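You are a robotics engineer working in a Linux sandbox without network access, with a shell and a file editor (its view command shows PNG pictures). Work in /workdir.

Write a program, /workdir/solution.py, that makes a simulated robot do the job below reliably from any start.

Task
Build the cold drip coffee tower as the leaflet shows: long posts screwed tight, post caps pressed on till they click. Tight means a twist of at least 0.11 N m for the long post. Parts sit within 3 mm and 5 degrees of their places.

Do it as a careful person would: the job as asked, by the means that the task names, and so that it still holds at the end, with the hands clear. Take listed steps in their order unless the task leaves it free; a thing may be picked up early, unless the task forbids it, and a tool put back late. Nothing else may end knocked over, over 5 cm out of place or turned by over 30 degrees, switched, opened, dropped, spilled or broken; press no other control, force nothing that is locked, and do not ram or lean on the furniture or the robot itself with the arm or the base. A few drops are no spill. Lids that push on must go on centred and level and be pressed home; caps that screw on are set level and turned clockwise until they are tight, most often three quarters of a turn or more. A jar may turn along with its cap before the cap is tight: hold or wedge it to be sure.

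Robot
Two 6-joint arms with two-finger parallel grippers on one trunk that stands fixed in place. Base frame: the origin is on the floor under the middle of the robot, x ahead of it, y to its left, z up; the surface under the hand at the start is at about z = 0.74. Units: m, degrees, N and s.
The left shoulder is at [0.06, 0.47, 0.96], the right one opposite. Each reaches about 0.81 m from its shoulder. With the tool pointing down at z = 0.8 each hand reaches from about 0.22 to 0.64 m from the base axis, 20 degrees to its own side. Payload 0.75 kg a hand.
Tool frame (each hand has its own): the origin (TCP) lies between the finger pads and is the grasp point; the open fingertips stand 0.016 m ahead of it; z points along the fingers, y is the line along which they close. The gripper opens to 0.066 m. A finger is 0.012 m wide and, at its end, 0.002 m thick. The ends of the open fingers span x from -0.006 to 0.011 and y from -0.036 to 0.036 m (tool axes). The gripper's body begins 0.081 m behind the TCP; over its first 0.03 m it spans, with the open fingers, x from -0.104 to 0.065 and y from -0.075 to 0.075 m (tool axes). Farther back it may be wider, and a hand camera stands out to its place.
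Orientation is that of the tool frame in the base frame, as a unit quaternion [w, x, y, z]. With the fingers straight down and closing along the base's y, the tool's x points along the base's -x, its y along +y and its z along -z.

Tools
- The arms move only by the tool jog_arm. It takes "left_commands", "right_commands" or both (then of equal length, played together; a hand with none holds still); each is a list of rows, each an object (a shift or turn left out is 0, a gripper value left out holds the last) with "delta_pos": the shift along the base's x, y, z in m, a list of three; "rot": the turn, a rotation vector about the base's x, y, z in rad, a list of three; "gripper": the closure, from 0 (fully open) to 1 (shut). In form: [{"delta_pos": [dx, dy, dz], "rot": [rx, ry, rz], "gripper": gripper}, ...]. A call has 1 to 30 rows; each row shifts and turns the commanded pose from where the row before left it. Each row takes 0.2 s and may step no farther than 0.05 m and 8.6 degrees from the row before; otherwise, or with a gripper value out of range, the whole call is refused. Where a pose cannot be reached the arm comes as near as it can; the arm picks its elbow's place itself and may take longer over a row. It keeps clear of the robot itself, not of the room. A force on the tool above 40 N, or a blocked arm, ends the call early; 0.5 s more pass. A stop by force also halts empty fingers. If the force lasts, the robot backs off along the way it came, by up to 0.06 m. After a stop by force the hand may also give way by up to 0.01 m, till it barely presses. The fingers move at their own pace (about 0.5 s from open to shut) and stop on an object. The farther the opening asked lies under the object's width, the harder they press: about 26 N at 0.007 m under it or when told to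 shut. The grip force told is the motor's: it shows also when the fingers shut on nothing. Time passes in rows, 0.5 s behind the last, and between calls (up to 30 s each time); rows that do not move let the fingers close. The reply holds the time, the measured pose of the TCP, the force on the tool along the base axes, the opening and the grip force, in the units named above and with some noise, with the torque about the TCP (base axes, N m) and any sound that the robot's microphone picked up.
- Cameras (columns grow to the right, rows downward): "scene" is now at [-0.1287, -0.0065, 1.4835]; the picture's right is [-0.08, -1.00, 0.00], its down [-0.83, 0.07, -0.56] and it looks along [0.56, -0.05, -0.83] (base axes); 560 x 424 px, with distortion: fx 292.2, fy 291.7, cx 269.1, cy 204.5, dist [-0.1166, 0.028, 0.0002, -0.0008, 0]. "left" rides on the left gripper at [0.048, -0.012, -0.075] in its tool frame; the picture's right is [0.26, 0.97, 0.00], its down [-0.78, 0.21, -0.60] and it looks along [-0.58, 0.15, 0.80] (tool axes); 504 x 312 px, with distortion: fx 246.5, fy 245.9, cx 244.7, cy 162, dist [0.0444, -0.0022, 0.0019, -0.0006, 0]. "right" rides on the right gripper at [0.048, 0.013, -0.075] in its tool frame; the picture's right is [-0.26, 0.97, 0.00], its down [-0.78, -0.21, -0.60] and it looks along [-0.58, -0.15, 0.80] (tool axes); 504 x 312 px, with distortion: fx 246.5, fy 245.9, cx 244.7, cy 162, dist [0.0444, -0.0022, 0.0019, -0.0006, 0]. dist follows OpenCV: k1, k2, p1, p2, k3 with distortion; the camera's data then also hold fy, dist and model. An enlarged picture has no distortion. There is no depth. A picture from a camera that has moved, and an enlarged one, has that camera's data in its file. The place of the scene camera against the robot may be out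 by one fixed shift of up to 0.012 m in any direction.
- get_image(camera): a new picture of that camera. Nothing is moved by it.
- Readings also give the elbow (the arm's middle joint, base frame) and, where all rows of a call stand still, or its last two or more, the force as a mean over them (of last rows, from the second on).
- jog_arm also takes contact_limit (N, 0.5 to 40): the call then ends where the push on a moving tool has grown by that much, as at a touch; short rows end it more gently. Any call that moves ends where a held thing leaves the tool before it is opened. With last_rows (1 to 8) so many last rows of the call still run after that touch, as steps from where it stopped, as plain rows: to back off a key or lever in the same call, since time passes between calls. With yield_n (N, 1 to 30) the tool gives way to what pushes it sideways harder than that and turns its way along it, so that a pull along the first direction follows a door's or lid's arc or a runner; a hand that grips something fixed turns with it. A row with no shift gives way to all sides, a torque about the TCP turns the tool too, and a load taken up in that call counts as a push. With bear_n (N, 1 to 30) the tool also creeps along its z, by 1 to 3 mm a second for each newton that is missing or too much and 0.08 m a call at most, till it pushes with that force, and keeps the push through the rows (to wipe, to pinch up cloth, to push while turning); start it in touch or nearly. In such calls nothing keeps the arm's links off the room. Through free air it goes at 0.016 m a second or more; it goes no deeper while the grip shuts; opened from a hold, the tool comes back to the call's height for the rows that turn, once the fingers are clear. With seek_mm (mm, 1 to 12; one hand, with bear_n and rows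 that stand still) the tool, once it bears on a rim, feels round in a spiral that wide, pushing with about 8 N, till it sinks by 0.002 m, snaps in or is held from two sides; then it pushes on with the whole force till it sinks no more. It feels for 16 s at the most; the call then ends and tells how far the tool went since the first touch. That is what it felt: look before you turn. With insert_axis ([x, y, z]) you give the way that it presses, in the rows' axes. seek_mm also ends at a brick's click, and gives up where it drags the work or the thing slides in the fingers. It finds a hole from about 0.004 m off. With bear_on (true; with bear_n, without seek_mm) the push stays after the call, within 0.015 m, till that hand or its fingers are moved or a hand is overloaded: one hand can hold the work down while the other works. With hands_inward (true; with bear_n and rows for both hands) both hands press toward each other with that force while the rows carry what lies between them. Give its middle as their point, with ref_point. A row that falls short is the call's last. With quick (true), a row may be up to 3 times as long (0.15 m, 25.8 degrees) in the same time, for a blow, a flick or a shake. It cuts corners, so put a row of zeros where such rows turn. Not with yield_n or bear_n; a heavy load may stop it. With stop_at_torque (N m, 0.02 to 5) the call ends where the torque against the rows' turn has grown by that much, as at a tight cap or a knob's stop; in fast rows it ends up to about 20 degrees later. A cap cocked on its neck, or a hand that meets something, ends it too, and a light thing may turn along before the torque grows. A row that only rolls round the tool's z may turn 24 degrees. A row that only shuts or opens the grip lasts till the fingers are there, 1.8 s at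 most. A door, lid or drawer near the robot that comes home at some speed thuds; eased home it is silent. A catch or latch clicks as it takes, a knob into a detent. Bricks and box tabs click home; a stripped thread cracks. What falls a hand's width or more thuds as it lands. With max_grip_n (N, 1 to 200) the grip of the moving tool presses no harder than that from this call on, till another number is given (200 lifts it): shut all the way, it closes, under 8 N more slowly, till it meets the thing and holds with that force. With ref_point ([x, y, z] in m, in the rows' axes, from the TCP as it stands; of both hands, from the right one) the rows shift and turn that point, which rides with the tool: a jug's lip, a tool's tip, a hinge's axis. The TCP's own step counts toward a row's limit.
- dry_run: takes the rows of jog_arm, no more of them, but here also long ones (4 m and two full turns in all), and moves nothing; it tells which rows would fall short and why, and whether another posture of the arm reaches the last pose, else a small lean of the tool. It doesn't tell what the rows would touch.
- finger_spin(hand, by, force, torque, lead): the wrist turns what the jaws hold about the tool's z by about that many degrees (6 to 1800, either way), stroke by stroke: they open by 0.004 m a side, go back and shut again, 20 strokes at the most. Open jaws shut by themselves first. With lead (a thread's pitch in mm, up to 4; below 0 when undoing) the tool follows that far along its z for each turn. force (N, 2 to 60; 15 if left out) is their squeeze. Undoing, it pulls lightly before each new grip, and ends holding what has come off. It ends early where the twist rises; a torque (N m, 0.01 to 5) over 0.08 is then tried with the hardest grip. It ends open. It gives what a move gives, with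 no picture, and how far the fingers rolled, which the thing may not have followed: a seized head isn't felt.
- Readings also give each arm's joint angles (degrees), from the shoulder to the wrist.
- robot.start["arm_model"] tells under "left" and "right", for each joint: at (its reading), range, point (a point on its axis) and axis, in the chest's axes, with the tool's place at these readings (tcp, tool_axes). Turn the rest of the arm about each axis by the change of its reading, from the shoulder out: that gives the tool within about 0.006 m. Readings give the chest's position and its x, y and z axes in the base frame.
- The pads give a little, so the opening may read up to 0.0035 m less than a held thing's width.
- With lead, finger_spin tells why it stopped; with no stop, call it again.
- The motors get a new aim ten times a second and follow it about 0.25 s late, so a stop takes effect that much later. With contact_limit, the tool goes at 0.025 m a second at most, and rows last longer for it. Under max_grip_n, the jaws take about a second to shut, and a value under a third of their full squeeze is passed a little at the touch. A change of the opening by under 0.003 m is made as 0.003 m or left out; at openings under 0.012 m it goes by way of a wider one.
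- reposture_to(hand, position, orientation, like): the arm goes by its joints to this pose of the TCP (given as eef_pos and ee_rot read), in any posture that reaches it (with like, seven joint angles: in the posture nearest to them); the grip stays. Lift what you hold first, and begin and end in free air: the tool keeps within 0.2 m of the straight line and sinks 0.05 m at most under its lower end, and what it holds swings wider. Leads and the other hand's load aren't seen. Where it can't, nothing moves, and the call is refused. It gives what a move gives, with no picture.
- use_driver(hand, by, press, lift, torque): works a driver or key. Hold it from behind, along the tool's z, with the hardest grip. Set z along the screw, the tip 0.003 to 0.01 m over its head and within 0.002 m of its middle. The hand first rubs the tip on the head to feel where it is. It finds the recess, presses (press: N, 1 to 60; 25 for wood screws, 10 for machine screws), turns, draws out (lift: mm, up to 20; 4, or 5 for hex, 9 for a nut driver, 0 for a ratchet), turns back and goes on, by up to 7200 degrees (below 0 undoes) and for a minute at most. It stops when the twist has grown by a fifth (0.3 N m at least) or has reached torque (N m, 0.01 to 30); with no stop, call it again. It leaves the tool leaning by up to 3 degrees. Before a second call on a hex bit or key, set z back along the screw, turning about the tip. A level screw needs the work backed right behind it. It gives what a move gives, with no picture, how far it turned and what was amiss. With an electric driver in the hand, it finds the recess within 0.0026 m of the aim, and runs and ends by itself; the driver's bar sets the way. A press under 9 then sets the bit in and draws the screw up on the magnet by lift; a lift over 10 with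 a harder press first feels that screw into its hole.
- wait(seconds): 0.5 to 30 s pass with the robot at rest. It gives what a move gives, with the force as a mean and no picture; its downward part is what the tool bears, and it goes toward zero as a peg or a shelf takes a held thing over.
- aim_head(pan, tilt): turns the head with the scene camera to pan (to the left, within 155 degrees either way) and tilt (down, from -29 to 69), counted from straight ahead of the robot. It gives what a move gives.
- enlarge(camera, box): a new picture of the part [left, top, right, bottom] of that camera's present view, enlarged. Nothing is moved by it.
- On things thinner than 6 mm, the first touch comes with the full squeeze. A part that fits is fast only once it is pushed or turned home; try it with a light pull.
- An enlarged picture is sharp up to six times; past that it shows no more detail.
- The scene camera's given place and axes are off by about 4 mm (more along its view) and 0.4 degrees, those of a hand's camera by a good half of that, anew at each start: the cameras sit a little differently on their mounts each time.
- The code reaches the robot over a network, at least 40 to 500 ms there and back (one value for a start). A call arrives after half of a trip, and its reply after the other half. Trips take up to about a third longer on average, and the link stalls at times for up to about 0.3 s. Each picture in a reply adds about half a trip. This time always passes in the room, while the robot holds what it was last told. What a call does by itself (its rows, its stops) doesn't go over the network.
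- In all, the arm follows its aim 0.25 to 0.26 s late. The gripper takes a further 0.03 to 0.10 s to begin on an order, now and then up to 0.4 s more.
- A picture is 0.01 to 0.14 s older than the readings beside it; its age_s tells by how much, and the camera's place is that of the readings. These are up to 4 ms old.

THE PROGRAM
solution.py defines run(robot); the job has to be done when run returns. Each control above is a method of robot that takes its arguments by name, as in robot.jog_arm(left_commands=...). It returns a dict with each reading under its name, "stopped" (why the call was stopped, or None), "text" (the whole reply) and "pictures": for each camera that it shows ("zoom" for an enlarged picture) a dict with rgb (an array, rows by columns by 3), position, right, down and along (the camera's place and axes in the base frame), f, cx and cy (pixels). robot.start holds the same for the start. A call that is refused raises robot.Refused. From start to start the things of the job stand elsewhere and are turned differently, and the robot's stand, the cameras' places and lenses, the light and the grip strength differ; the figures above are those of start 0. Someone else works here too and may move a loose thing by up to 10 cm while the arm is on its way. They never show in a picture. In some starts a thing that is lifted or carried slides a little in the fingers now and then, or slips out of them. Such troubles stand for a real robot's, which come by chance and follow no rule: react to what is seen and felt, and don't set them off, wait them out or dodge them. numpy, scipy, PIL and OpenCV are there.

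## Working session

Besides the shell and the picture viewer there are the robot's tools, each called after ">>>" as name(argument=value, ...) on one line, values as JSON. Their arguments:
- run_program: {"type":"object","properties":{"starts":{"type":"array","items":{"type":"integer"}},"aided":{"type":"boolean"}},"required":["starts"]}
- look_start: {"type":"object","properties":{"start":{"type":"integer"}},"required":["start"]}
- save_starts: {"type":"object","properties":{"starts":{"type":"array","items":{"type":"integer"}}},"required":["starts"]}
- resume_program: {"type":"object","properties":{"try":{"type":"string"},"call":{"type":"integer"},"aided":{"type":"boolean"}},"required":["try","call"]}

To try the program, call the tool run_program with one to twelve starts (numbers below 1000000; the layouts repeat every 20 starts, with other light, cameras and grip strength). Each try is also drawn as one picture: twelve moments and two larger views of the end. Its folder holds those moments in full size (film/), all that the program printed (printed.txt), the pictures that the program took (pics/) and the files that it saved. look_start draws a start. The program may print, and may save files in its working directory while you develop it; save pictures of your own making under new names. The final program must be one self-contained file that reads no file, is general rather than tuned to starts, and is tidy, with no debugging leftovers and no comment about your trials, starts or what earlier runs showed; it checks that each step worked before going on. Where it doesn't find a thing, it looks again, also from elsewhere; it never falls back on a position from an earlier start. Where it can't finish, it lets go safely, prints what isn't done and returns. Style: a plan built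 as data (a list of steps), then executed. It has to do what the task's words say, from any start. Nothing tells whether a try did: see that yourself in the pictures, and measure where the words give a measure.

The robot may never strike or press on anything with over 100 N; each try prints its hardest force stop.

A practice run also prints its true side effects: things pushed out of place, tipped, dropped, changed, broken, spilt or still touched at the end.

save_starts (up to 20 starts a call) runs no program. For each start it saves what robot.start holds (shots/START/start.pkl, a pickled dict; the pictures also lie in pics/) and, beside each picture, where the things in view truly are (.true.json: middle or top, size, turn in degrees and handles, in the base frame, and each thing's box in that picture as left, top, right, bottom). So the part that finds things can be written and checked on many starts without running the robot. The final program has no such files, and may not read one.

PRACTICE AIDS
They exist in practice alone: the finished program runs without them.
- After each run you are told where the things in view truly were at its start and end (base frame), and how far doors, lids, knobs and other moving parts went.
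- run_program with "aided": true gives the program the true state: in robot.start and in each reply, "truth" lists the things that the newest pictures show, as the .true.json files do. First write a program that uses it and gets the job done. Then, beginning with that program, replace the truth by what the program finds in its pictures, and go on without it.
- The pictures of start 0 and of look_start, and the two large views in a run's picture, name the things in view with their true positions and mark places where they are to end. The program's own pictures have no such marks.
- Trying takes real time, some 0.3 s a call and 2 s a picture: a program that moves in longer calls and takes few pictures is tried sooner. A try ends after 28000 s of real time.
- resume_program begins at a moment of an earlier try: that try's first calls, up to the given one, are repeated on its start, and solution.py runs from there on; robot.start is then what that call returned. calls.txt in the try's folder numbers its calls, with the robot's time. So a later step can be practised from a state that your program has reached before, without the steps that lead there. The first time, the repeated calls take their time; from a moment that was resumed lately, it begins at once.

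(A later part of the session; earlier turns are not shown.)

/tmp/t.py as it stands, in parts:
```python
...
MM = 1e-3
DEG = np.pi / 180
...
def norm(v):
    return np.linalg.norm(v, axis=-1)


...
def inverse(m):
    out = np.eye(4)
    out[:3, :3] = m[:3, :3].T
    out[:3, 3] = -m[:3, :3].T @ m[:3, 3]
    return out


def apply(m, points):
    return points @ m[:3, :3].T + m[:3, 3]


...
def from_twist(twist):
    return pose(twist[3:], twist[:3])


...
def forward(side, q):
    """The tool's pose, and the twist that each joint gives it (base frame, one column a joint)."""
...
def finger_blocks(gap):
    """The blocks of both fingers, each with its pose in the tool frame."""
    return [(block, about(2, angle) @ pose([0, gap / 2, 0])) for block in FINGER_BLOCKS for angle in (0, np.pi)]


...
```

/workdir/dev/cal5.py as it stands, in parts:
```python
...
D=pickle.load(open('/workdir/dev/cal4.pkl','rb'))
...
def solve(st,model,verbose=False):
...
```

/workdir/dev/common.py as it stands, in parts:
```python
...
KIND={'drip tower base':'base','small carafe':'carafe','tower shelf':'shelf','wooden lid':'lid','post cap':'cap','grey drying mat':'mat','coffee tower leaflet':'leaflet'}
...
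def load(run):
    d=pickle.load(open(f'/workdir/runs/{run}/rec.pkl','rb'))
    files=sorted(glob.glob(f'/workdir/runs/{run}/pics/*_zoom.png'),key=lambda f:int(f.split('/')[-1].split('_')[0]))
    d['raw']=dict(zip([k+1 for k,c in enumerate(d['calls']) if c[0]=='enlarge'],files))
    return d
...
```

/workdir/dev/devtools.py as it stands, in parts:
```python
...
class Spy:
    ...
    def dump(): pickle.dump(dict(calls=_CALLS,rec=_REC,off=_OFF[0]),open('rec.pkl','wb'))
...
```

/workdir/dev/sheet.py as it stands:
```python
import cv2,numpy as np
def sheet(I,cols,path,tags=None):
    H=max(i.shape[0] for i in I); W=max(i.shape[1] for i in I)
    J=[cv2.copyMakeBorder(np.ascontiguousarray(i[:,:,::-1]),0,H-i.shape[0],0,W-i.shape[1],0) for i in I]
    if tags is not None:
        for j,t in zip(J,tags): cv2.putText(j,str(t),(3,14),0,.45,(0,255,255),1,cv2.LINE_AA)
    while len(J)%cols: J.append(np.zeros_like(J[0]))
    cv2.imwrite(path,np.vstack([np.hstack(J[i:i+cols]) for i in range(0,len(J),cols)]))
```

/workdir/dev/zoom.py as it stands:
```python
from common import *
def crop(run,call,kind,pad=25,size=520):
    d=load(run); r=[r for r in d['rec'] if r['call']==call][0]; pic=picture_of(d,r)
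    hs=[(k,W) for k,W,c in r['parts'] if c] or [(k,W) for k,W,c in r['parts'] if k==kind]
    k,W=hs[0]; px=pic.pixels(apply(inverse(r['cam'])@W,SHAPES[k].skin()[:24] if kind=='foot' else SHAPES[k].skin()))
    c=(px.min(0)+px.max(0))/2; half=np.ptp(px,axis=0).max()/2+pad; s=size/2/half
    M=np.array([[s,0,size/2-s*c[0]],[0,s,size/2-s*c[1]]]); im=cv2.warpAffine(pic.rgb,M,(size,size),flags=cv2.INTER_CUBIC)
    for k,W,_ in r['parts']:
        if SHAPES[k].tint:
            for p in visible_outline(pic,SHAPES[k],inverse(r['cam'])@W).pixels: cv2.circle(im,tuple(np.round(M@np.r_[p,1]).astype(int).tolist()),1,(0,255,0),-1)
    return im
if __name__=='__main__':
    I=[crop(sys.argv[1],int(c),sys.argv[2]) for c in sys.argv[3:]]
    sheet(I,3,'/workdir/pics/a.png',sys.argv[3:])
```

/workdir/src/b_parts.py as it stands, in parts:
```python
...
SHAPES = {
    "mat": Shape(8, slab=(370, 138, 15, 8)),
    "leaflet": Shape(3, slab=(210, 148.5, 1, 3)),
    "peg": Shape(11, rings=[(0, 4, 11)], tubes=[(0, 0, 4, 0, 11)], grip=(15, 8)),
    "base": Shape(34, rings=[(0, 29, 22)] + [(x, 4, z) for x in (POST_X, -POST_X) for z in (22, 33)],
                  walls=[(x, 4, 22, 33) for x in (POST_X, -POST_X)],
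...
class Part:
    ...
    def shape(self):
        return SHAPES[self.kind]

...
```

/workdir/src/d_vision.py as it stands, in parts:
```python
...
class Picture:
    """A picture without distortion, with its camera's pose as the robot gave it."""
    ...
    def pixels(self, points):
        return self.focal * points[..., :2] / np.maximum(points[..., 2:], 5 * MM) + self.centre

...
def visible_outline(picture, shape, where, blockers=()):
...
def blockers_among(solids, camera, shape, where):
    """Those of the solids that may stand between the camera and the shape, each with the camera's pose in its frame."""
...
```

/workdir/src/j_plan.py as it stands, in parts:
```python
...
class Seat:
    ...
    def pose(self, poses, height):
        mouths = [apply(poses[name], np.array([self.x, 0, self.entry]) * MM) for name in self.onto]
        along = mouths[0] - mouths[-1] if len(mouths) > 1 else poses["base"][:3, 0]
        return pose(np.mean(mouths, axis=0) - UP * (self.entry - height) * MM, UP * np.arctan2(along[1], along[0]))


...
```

View /workdir/pics/a.png

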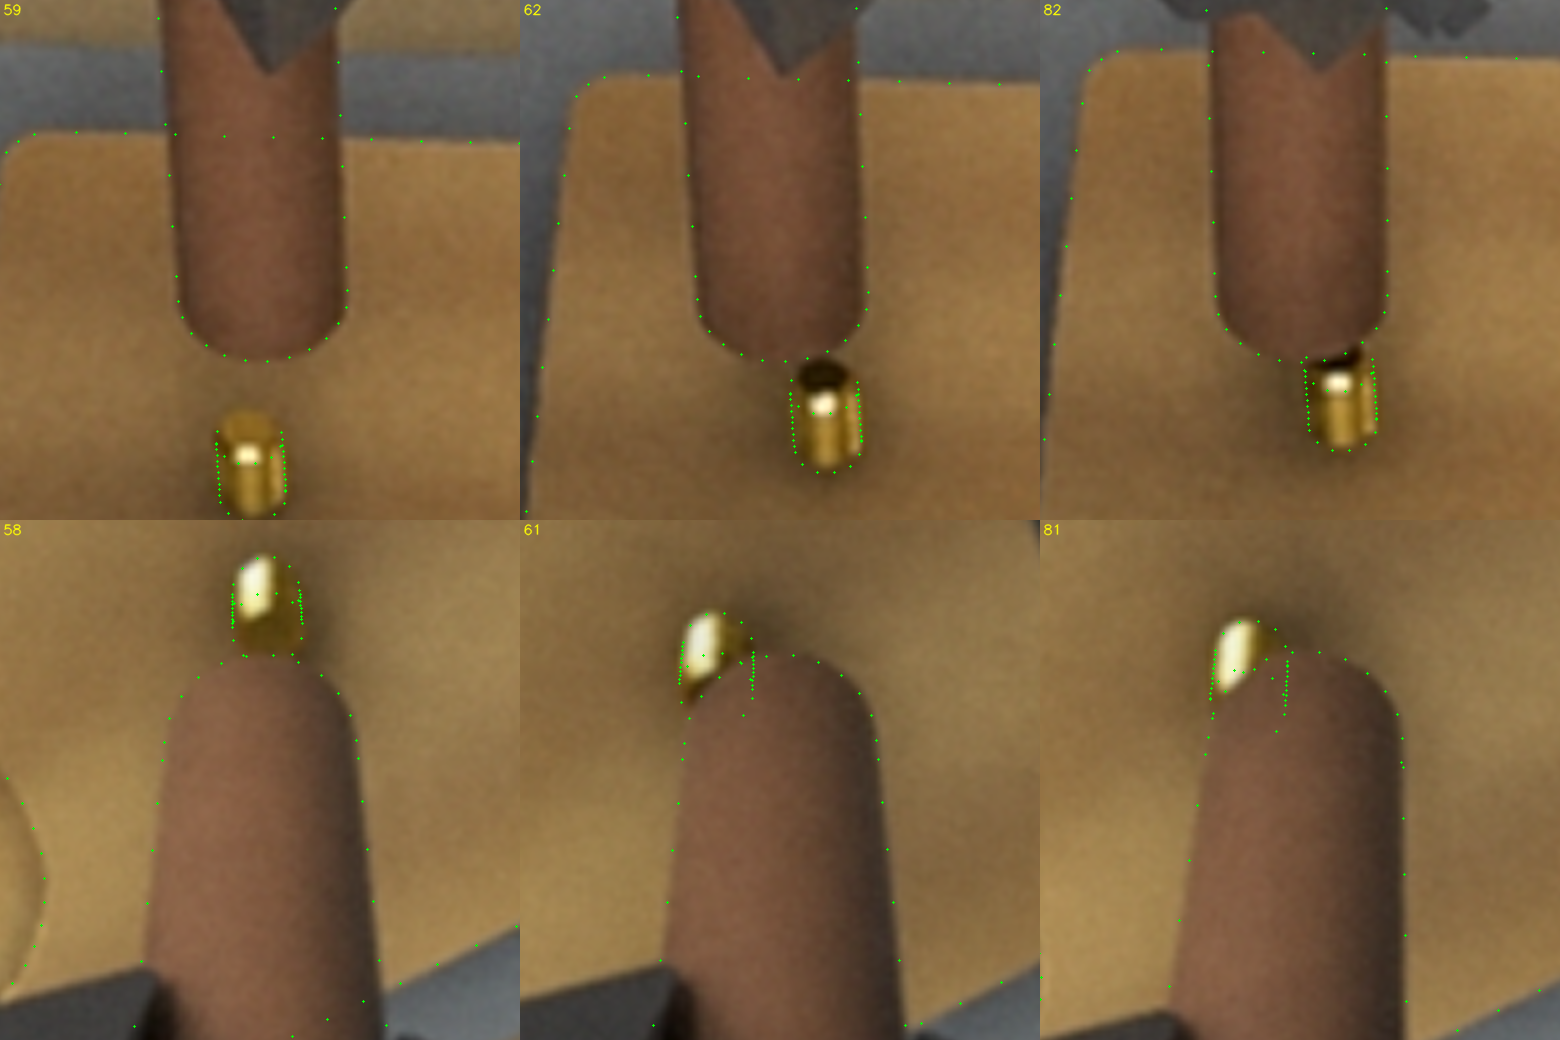

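```bash
cd /workdir/dev; cat > held.py <<'E'
from common import *
def table(run,lo=0,hi=9999,show=True):
    d=pickle.load(open(f'/workdir/runs/{run}/rec.pkl','rb')); out=[]
    for r in d['rec']:
        if not lo<=r['call']<=hi: continue
        T=d['calls'][r['call']-1-d['off']][2].get('truth') or []
        def err(k,W):
            c=apply(W,SHAPES[k].middle); ts=[t for t in T if KIND.get(t['name'],t['name'])==k]
            if not ts: return None,None
            t=min(ts,key=lambda t:norm(c-t['centre'])); return (c-t['centre'])/MM,t
        b=[W for k,W,c in r['parts'] if k=='base']; h=[(k,W) for k,W,c in r['parts'] if c]
        if b and h:
            eb,tb=err('base',b[0]); eh,th=err(*h[0])
            if eb is not None and eh is not None:
                out.append((r['call'],h[0][0],eh-eb))
                if show: print(r['call'],r['camera'],h[0][0],'held',eh,'base',eb,'rel',eh-eb,'axis',h[0][1][:2,2]/DEG,'true tilt',th['tilt'],'base tilt',b[0][:2,2]/DEG,'yaw',round(np.degrees(np.arctan2(b[0][1,0],b[0][0,0])),1),tb['yaw'])
    return out
if __name__=='__main__': table(sys.argv[1],int(sys.argv[2]),int(sys.argv[3]))
E
python3 held.py 015_start1 50 130; python3 held.py 015_start6 150 170;  python3 held.py 015_start0 50 200
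```

```text
52 left long post held [ 1.69 -5.85 -2.44] base [ 2.64 -6.61 -1.6 ] rel [-0.95  0.76 -0.85] axis [0.34 0.62] true tilt 2 base tilt [-0.19  0.57] yaw 87.8 -92.0
55 left long post held [ 2.54 -3.84 -1.08] base [ 1.6  -9.91 -1.37] rel [0.94 6.08 0.29] axis [1.4  1.84] true tilt 1 base tilt [-0.24  0.52] yaw 90.8 -92.0
56 scene long post held [ 2.5  -3.94 -2.03] base [ 1.51 -9.93 -1.33] rel [ 0.99  5.99 -0.71] axis [1.43 1.74] true tilt 1 base tilt [-0.24  0.52] yaw 90.8 -92.0
58 left long post held [ 3.83 -3.3  -2.05] base [ 2.85 -5.37 -1.86] rel [ 0.98  2.07 -0.19] axis [-0.64  0.29] true tilt 1 base tilt [-0.15  0.55] yaw 87.8 -92.0
59 scene long post held [ 3.7  -3.37 -1.07] base [ 2.62 -5.37 -1.85] rel [1.08 2.01 0.78] axis [-0.63  0.27] true tilt 1 base tilt [-0.15  0.55] yaw 87.8 -92.0
61 left long post held [ 3.79 -3.86 -1.81] base [ 2.61 -5.3  -1.7 ] rel [ 1.18  1.45 -0.11] axis [-0.42 -0.08] true tilt 1 base tilt [-0.13  0.56] yaw 87.7 -92.0
62 scene long post held [ 3.83 -3.78 -0.9 ] base [ 2.78 -5.4  -1.77] rel [1.05 1.62 0.87] axis [-0.4  -0.09] true tilt 1 base tilt [-0.13  0.56] yaw 87.7 -92.0
71 left long post held [ 2.36 -3.8  -1.87] base [ 2.78 -5.39 -1.78] rel [-0.42  1.59 -0.09] axis [ 2.61 -4.16] true tilt 4 base tilt [-0.11  0.56] yaw 87.7 -92.0
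72 scene long post held [ 2.35 -2.82 -2.86] base [ 2.77 -5.4  -1.78] rel [-0.42  2.58 -1.09] axis [ 2.61 -4.17] true tilt 4 base tilt [-0.11  0.56] yaw 87.7 -92.0
81 left long post held [ 3.49 -4.5  -2.5 ] base [ 2.74 -5.38 -1.75] rel [ 0.75  0.89 -0.75] axis [ 0.32 -1.46] true tilt 2 base tilt [-0.11  0.56] yaw 87.7 -92.0
82 scene long post held [ 3.57 -3.5  -2.31] base [ 2.67 -5.37 -1.72] rel [ 0.9   1.87 -0.59] axis [ 0.17 -1.45] true tilt 2 base tilt [-0.11  0.56] yaw 87.7 -92.0
93 left long post held [ 2.49 -3.86  0.21] base [ 3.33 -5.44 -1.4 ] rel [-0.84  1.58  1.61] axis [ 0.09 -0.83] true tilt 2 base tilt [-0.12  0.56] yaw 87.6 -92.0
94 scene long post held [ 2.51 -3.86 -0.84] base [ 3.34 -5.41 -1.42] rel [-0.84  1.56  0.58] axis [ 0.08 -0.89] true tilt 2 base tilt [-0.12  0.56] yaw 87.6 -92.0
118 left long post held [ 2.64 -5.38 -2.58] base [ 4.05 -5.26 -1.5 ] rel [-1.41 -0.12 -1.08] axis [0.12 0.55] true tilt 2 base tilt [-0.15  0.58] yaw 87.5 -92.0
121 left long post held [ 3.07 -5.76  0.51] base [ 4.12 -5.41 -1.56] rel [-1.05 -0.36  2.07] axis [ 0.79 -0.99] true tilt 1 base tilt [-0.17  0.58] yaw 87.7 -92.0
122 scene long post held [ 2.91 -5.88  0.38] base [ 4.05 -5.54 -1.56] rel [-1.13 -0.33  1.93] axis [ 0.79 -0.79] true tilt 1 base tilt [-0.17  0.58] yaw 87.7 -92.0
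124 left long post held [-1.42 -1.17  2.07] base [ 3.66 -5.01 -1.56] rel [-5.08  3.84  3.63] axis [-3.13  4.3 ] true tilt 2 base tilt [-0.16  0.59] yaw 87.5 -92.0
125 scene long post held [-1.32 -1.42  1.47] base [ 3.81 -4.94 -1.62] rel [-5.13  3.52  3.09] axis [-2.86  4.4 ] true tilt 2 base tilt [-0.16  0.6 ] yaw 87.6 -92.0
127 left long post held [ 2.6  -3.51 -1.56] base [ 3.76 -4.91 -1.6 ] rel [-1.17  1.39  0.03] axis [ 3.3  -1.92] true tilt 4 base tilt [-0.15  0.6 ] yaw 87.6 -92.0
128 scene long post held [ 2.64 -3.41 -1.21] base [ 3.6  -4.79 -1.53] rel [-0.95  1.38  0.32] axis [ 3.07 -1.92] true tilt 4 base tilt [-0.15  0.59] yaw 87.6 -92.0
156 right long post held [ 5.06 -0.38  0.05] base [ 2.65 -2.57  1.61] rel [ 2.41  2.18 -1.56] axis [1.32 0.36] true tilt 1 base tilt [-0.38  0.23] yaw 91.6 -88.0
159 right long post held [ 5.28 -0.38  0.27] base [ 2.59 -2.51  1.56] rel [ 2.69  2.14 -1.3 ] axis [1.91 0.64] true tilt 1 base tilt [-0.36  0.23] yaw 91.6 -88.0
160 scene long post held [ 5.36 -0.49 -0.58] base [ 2.68 -2.55  1.64] rel [ 2.68  2.06 -2.22] axis [1.87 0.62] true tilt 1 base tilt [-0.36  0.23] yaw 91.6 -88.0
162 right long post held [ 2.11 -0.97  2.3 ] base [ 2.54 -2.28  1.48] rel [-0.43  1.31  0.81] axis [-0.57  0.57] true tilt 2 base tilt [-0.36  0.21] yaw 91.5 -88.0
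163 scene long post held [ 2.07 -0.97  2.3 ] base [ 2.48 -2.27  1.49] rel [-0.41  1.31  0.81] axis [-0.57  0.57] true tilt 2 base tilt [-0.37  0.21] yaw 91.6 -88.0
165 right long post held [-3.63 -3.03 -1.54] base [ 2.72 -3.05  0.86] rel [-6.35  0.02 -2.4 ] axis [-1.44  1.69] true tilt 1 base tilt [-0.44  0.23] yaw 91.6 -88.0
166 scene long post held [-3.66 -3.02 -1.53] base [ 2.67 -3.05  0.87] rel [-6.33  0.03 -2.4 ] axis [-1.44  1.7 ] true tilt 1 base tilt [-0.45  0.23] yaw 91.7 -88.0
51 right cap held [ 4.57 -7.15  0.3 ] base [ 3.39 -5.4   0.39] rel [ 1.18 -1.75 -0.09] axis [0.56 0.08] true tilt 1 base tilt [-0.09  0.25] yaw 88.4 -91.0
54 right cap held [ 4.34 -6.81  0.29] base [ 3.35 -5.45  0.41] rel [ 0.99 -1.36 -0.12] axis [0.54 0.07] true tilt 0 base tilt [-0.09  0.25] yaw 88.4 -91.0
55 scene cap held [ 4.34 -6.81 -0.71] base [ 3.35 -5.45  0.41] rel [ 0.99 -1.36 -1.12] axis [0.54 0.07] true tilt 0 base tilt [-0.09  0.25] yaw 88.4 -91.0
57 right cap held [ 3.28 -3.94  2.14] base [ 3.35 -5.44  0.44] rel [-0.08  1.5   1.7 ] axis [ 0.57 -0.43] true tilt 1 base tilt [-0.09  0.26] yaw 88.4 -91.0
58 scene cap held [ 2.69 -3.53  1.57] base [ 3.27 -5.47  0.33] rel [-0.57  1.93  1.24] axis [ 0.58 -0.13] true tilt 1 base tilt [-0.08  0.25] yaw 88.4 -91.0
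85 left long post held [ 5.43 -5.72 -0.5 ] base [ 2.91 -5.68  0.2 ] rel [ 2.53 -0.04 -0.7 ] axis [0.39 0.58] true tilt 1 base tilt [-0.08  0.22] yaw 88.4 -91.0
88 left long post held [ 5.84 -5.48 -0.19] base [ 2.94 -5.7   0.23] rel [ 2.89  0.22 -0.42] axis [0.35 0.74] true tilt 1 base tilt [-0.08  0.2 ] yaw 88.4 -91.0
89 scene long post held [ 5.86 -5.48 -1.18] base [ 2.96 -5.7   0.21] rel [ 2.9   0.22 -1.39] axis [0.34 0.71] true tilt 1 base tilt [-0.08  0.2 ] yaw 88.4 -91.0
91 left long post held [ 3.85 -5.22  0.52] base [ 2.96 -5.86  0.24] rel [0.9  0.64 0.27] axis [-0.28 -0.22] true tilt 1 base tilt [-0.08  0.2 ] yaw 88.4 -91.0
92 scene long post held [ 3.82 -5.21  0.46] base [ 2.95 -5.82  0.24] rel [0.88 0.61 0.22] axis [-0.28 -0.26] true tilt 1 base tilt [-0.09  0.21] yaw 88.4 -91.0
94 left long post held [ 3.63 -5.75  1.04] base [ 2.93 -5.82  0.22] rel [0.69 0.07 0.83] axis [ 0.1 -0.2] true tilt 1 base tilt [-0.09  0.21] yaw 88.4 -91.0
95 scene long post held [ 3.63 -5.72  1.06] base [ 2.92 -5.78  0.22] rel [0.7  0.06 0.84] axis [ 0.1  -0.24] true tilt 1 base tilt [-0.1   0.21] yaw 88.4 -91.0
186 left long post held [ 5.52 -5.7  -0.18] base [ 2.44 -5.66  0.39] rel [ 3.08 -0.04 -0.57] axis [-0.66  0.43] true tilt 1 base tilt [-0.15  0.2 ] yaw 91.0 -88.0
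189 left long post held [ 5.92 -5.16  0.32] base [ 2.45 -5.67  0.4 ] rel [ 3.47  0.5  -0.08] axis [-0.45  0.29] true tilt 0 base tilt [-0.15  0.2 ] yaw 91.0 -88.0
190 scene long post held [ 4.92 -5.16  0.32] base [ 2.45 -5.67  0.4 ] rel [ 2.47  0.5  -0.08] axis [-0.45  0.29] true tilt 0 base tilt [-0.15  0.2 ] yaw 91.0 -88.0
192 left long post held [ 2.94 -5.36  1.73] base [ 2.48 -5.56  0.36] rel [0.47 0.2  1.38] axis [0.49 0.45] true tilt 1 base tilt [-0.15  0.2 ] yaw 91.1 -88.0
193 scene long post held [ 2.65 -5.22  1.8 ] base [ 2.57 -5.83  0.41] rel [0.07 0.61 1.38] axis [0.66 0.27] true tilt 1 base tilt [-0.14  0.2 ] yaw 91.1 -88.0
195 left long post held [ 2.72 -5.2   1.84] base [ 2.56 -5.7   0.38] rel [0.17 0.49 1.46] axis [-0.13  0.06] true tilt 1 base tilt [-0.14  0.2 ] yaw 91.1 -88.0
196 scene long post held [ 2.61 -5.18  1.8 ] base [ 2.58 -5.76  0.38] rel [0.04 0.58 1.42] axis [-0.07  0.  ] true tilt 1 base tilt [-0.14  0.2 ] yaw 91.1 -88.0
```

```bash
cd /workdir/dev; cat profile.py | cut -c1-200; cat t9.py | cut -c1-200; cat sheet.py | cut -c1-200; python3 zoom.py 015_start2 x 385 388 416 419 423 420
```

```text
exec(open('/workdir/dev/common.py').read())
import dataclasses
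def trace(*a): pass
def gather(kind,runs,minscale=1.6,limit=60,minc=60):
    out=[]
    for run in runs:
        d=load(run)
        for r in d['rec']:
            if r['call'] not in d['raw'] or r['camera']=='scene' and r['focal']==1400: continue
            for i,W,s,c,g in r['fits']:
                if i>=0 and r['parts'][i][0]==kind and c>minc and s>.6 and r['focal']/W[2,3]*MM>minscale: out.append((r['focal']/W[2,3],r,W,d))
    out.sort(key=lambda x:-x[0])
    return [(picture_of(d,r),W,r) for _,r,W,d in out[:limit]]
def adjust(S,data,fixed,iters=6):
    rings=np.array(S.rings,float)
    for it in range(iters):
        S=dataclasses.replace(S,rings=[tuple(r) for r in rings],walls=[])
        H=np.eye(2*len(rings))/1.0**2; g=np.zeros(2*len(rings)); sup=[]; per=np.zeros((len(rings),2))
        for k in fixed: H[k,k]=1e8
        for n,(pic,W,r) in enumerate(data):
            bl=blockers_among(robot_blocks(world_from(r),r['camera']),r['cam'],S,r['cam']@W)
            f=fit_outline(pic,S,W,spread(1.5,1.0),bl)
            if not f: continue
            data[n]=(pic,f.where,r); sup.append(f.support)
            o=visible_outline(pic,S,f.where,bl); sc=np.median(norm(o.slope[:,3:]))*MM
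            off,cl=pic.edges_near(o.pixels,o.normals,max(2,sc*(1.2 if it<3 else .7)))
            rad=np.hypot(o.points[:,0]-0,o.points[:,1])/MM
            idx=np.argmin(abs(rad[:,None]-rings[:,1])+abs(o.points[:,2:]/MM-rings[:,2]),axis=1)
            J=np.zeros((len(off),2*len(rings))); u=o.points*[1,1,0]/(rad[:,None]*MM)
            J[np.arange(len(off)),2*idx]=(o.slope[:,3:]*u).sum(1)*MM; J[np.arange(len(off)),2*idx+1]=o.slope[:,5]*MM
            wt=cl/(1+(off/(.4*sc))**2)/(.3*sc)**2
            for k in range(len(rings)): per[k]+=[(cl*(abs(off)<max(.9,.3*sc)))[idx==k].sum(),(idx==k).sum()]
            A=o.slope; P=np.linalg.inv(A.T@(A*wt[:,None])+np.linalg.inv(spread(2,2))); M=np.diag(wt)-(A*wt[:,None])@P@(A*wt[:,None]).T
            H+=J.T@M@J; g+=J.T@M@off
        rings[:,1:]+=np.linalg.solve(H,g).reshape(-1,2)*1.3
        print(it,len(sup),'support %.3f'%np.mean(sup),[tuple(np.round(r[1:],2).tolist()) for r in rings],np.round(per[:,0]/(per[:,1]+1e-9),2),flush=True)
if __name__=='__main__':
    data=gather('lid',['014_start%d'%k for k in (0,2,3,5,7,8)])
    S=Shape(28,rings=[(0,27,6),(0,27,10),(0,25.5,11.3),(0,7.6,11.3),(0,9,25.7),(0,7,28)],tubes=[(0,0,27,6,10),(0,0,25.5,6,11),(0,0,22,0,9),(0,0,7.5,0,27.5),(0,0,8.8,22,25.7)])
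    adjust(S,data,[2,11])
exec(open('/workdir/dev/common.py').read())
kind=sys.argv[1]; out=[]
for run in sys.argv[2:]:
    d=load(run)
    for r in d['rec']:
        if r['camera']=='scene' or r['call'] not in d['raw']: continue
        for i,W,s,c,g in r['fits']:
            if i>=0 and r['parts'][i][0]==kind and c>110 and s>.6: out.append((r['focal']/W[2,3],run,r,W,d))
out.sort(key=lambda x:-x[0]); I=[];T=[]
for sc,run,r,W,d in out[:6]:
    p=picture_of(d,r); o=visible_outline(p,SHAPES[kind],W); c=o.pixels.mean(0); h=max(np.ptp(o.pixels,axis=0))*.62; z=250/h
    M=np.array([[z,0,250-z*c[0]],[0,z,250-z*c[1]]]); im=cv2.warpAffine(p.rgb,M,(500,500),flags=cv2.INTER_CUBIC); im=np.clip(im*1.5,0,255).astype(np.uint8)
    for x,y in o.pixels@M[:,:2].T+M[:,2]: cv2.circle(im,(int(x*16),int(y*16)),16,(0,255,0),-1,cv2.LINE_AA,4)
    I.append(im); T.append('%s %d'%(run,r['call']))
sheet(I,3,'/workdir/pics/a.png',T)
import cv2,numpy as np
def sheet(I,cols,path,tags=None):
    H=max(i.shape[0] for i in I); W=max(i.shape[1] for i in I)
    J=[cv2.copyMakeBorder(np.ascontiguousarray(i[:,:,::-1]),0,H-i.shape[0],0,W-i.shape[1],0) for i in I]
    if tags is not None:
        for j,t in zip(J,tags): cv2.putText(j,str(t),(3,14),0,.45,(0,255,255),1,cv2.LINE_AA)
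    while len(J)%cols: J.append(np.zeros_like(J[0]))
    cv2.imwrite(path,np.vstack([np.hstack(J[i:i+cols]) for i in range(0,len(J),cols)]))
```

View /workdir/pics/a.png

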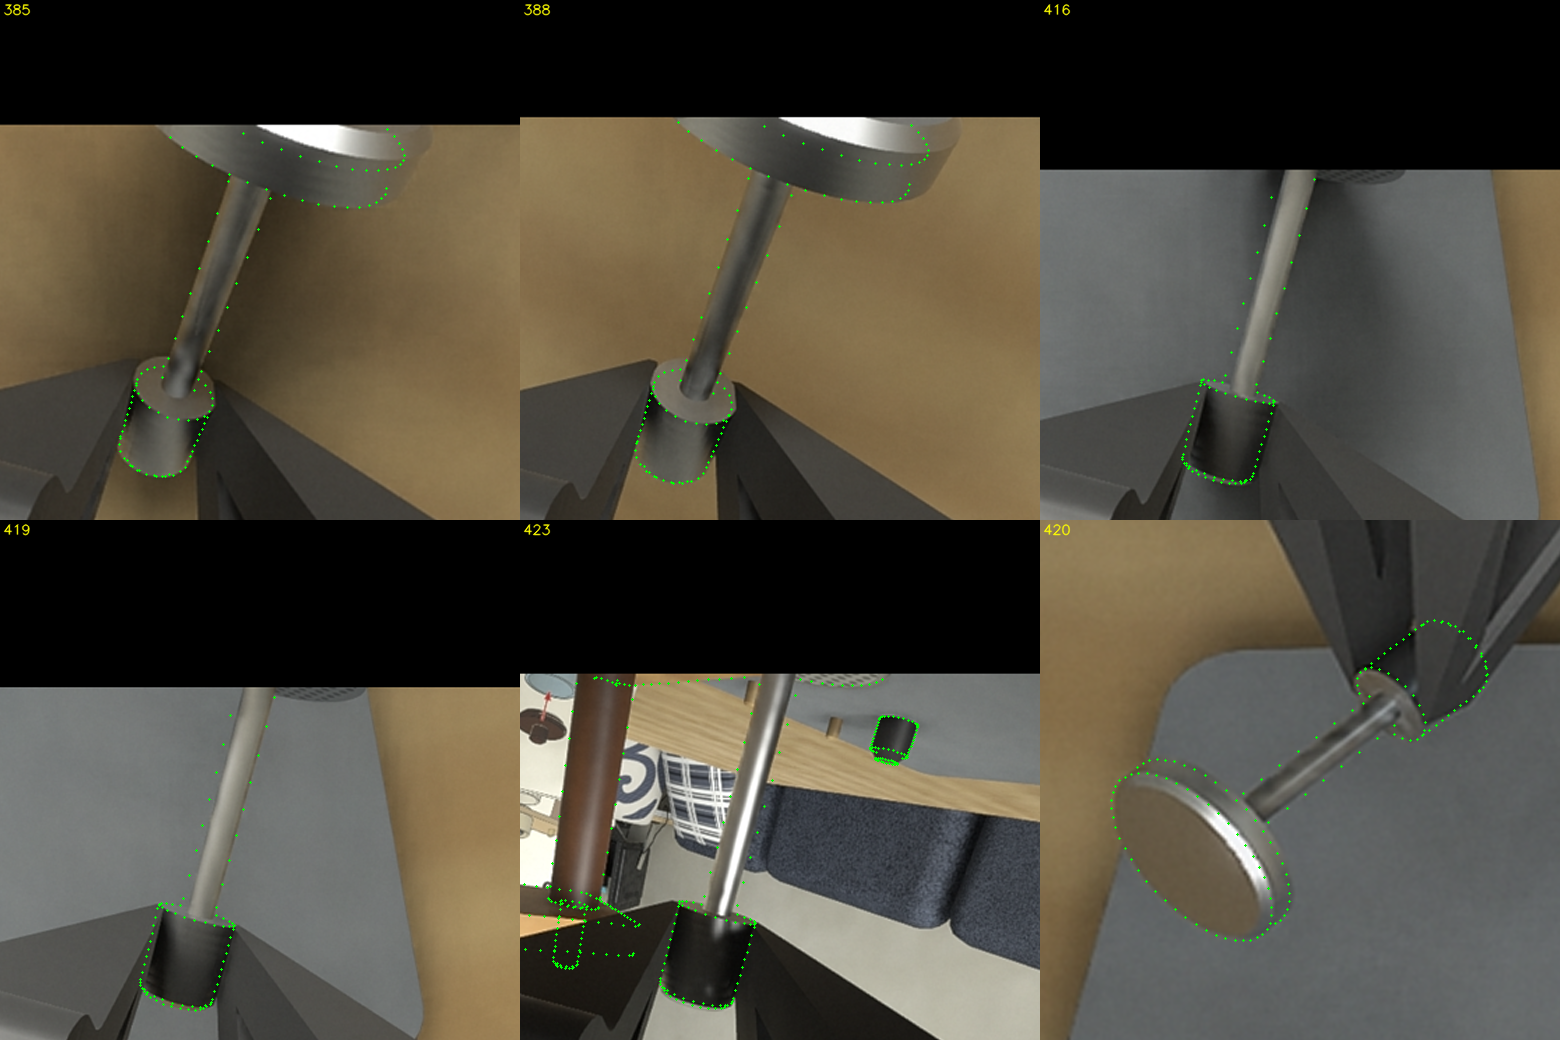

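```bash
cd /workdir/dev; cat > prof2.py <<'E'
from cal5 import *
import dataclasses
def views():
    out={}
    for st in (0,1,6):
        x,idx=solve(st,'z'); d=D[st]; R=load(f'016_start{st}'); n=12; na=18
        P=[(k,W@from_twist(x[2*na+6*i:][:6]*U)) for i,(k,W) in enumerate(d['parts'])]
        B=P[0][1]; Q=[]
        for k,W in P:
            if not SHAPES[k].slab:
                m=apply(inverse(B),apply(W,SHAPES[k].middle)); W=B@pose([m[0],m[1],0])
            Q.append((k,W))
        for o in d['obs']:
            s=0 if o['h']=='left' else na; y=x[s:s+na]; dq=np.linalg.solve(o['tw'],o['J']@y[:n])
            cam=forward(o['h'],o['q']+dq)[0]@inverse(forward(o['h'],o['q'])[0])@o['given']@from_twist(y[n:]*U)
            r=[r for r in R['rec'] if r['call']==o['call']][0]; hand=cam@inverse(inverse(o['reading'])@o['given'])
            for i,(k,W) in enumerate(Q):
                m=apply(inverse(cam)@W,SHAPES[k].middle)
                if .05<m[2]<.3 and abs(m[0]/m[2])<.9 and abs(m[1]/m[2])<.55:
                    out.setdefault(k,[]).append((o['focal']/m[2],R['raw'][o['call']],o['focal'],r['centre'],cam,W,[(k2,W2) for j,(k2,W2) in enumerate(Q) if j!=i],hand))
    pickle.dump(out,open('views.pkl','wb'))
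if __name__=='__main__': views()
E
python3 prof2.py; cat > hough.py <<'E'
from common import *
V=pickle.load(open('views.pkl','rb')); I=[]
def unpack(v,k):
    sc,f,foc,cen,cam,W,others,hand=v
    pic=Picture('left',cv2.imread(f)[:,:,::-1].copy(),cam,foc,cen)
    return pic,inverse(cam)@W,blockers_among([(b,hand@m) for b,m in finger_blocks(.066)]+[(SHAPES[a],b) for a,b in others],cam,SHAPES[k],W)
if __name__=='__main__':
  for k in sys.argv[1:]:
    S=SHAPES[k]; rs=np.arange(0,S.radius/MM+4,.125); zs=np.arange(-4,S.height+4,.125); acc=np.zeros((3,len(zs),len(rs))); R,Z=np.meshgrid(rs*MM,zs*MM)
    for v in sorted(V[k],key=lambda v:-v[0])[:70]:
        pic,wh,bl=unpack(v,k); eye=inverse(wh)[:3,3]; az=np.arctan2(eye[1],eye[0])
        if len(visible_outline(pic,S,wh,bl).points)<.9*len(visible_outline(pic,S,wh).points): continue
        g=cv2.GaussianBlur(pic.rgb.astype(np.float32),(0,0),.5); G=np.sqrt((cv2.Sobel(g,-1,1,0)**2+cv2.Sobel(g,-1,0,1)**2).sum(2))/8/np.sqrt(g.mean(2)+15); G=np.minimum(G,2).astype(np.float32)
        for c,As in enumerate(([-1,1],[-.8,-.4,0,.4,.8],[2.4,2.8,3.14,-2.8,-2.4])):
            for a in As:
                A=az+(a*np.arccos(R/norm(eye[:2])) if c==0 else a); px=pic.pixels(apply(wh,np.stack([R*np.cos(A),R*np.sin(A),Z],-1))).astype(np.float32)
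                acc[c]+=cv2.remap(G,px,None,cv2.INTER_CUBIC)/len(As)
    im=np.hstack([np.repeat(np.clip(a/a.max()*255,0,255).astype(np.uint8)[::-1,:,None],3,2) for a in acc])
    for c in range(3):
        for _,r,z in S.rings: cv2.circle(im,(int(c*len(rs)+r*8),int(len(zs)-1-(z+4)*8)),2,(255,0,0),-1)
    I.append(im)
  H=max(i.shape[0] for i in I); cv2.imwrite('/workdir/pics/a.png',np.hstack([cv2.copyMakeBorder(i,H-i.shape[0],0,0,6,0) for i in I])[:,:,::-1])
E
timeout 500 python3 hough.py "long post" "short post" "stem filter" cap
```

```text
0 z        cost 2946 dof 3514 chi mean 1.32 median 0.84  base mean 1.12
1 z        cost 3147 dof 3113 chi mean 2.66 median 0.97  base mean 2.19
6 z        cost 3893 dof 3305 chi mean 2.27 median 1.33  base mean 1.78/workdir/dev/hough.py:16: RuntimeWarning: invalid value encountered in arccos
  A=az+(a*np.arccos(R/norm(eye[:2])) if c==0 else a); px=pic.pixels(apply(wh,np.stack([R*np.cos(A),R*np.sin(A),Z],-1))).astype(np.float32)
```

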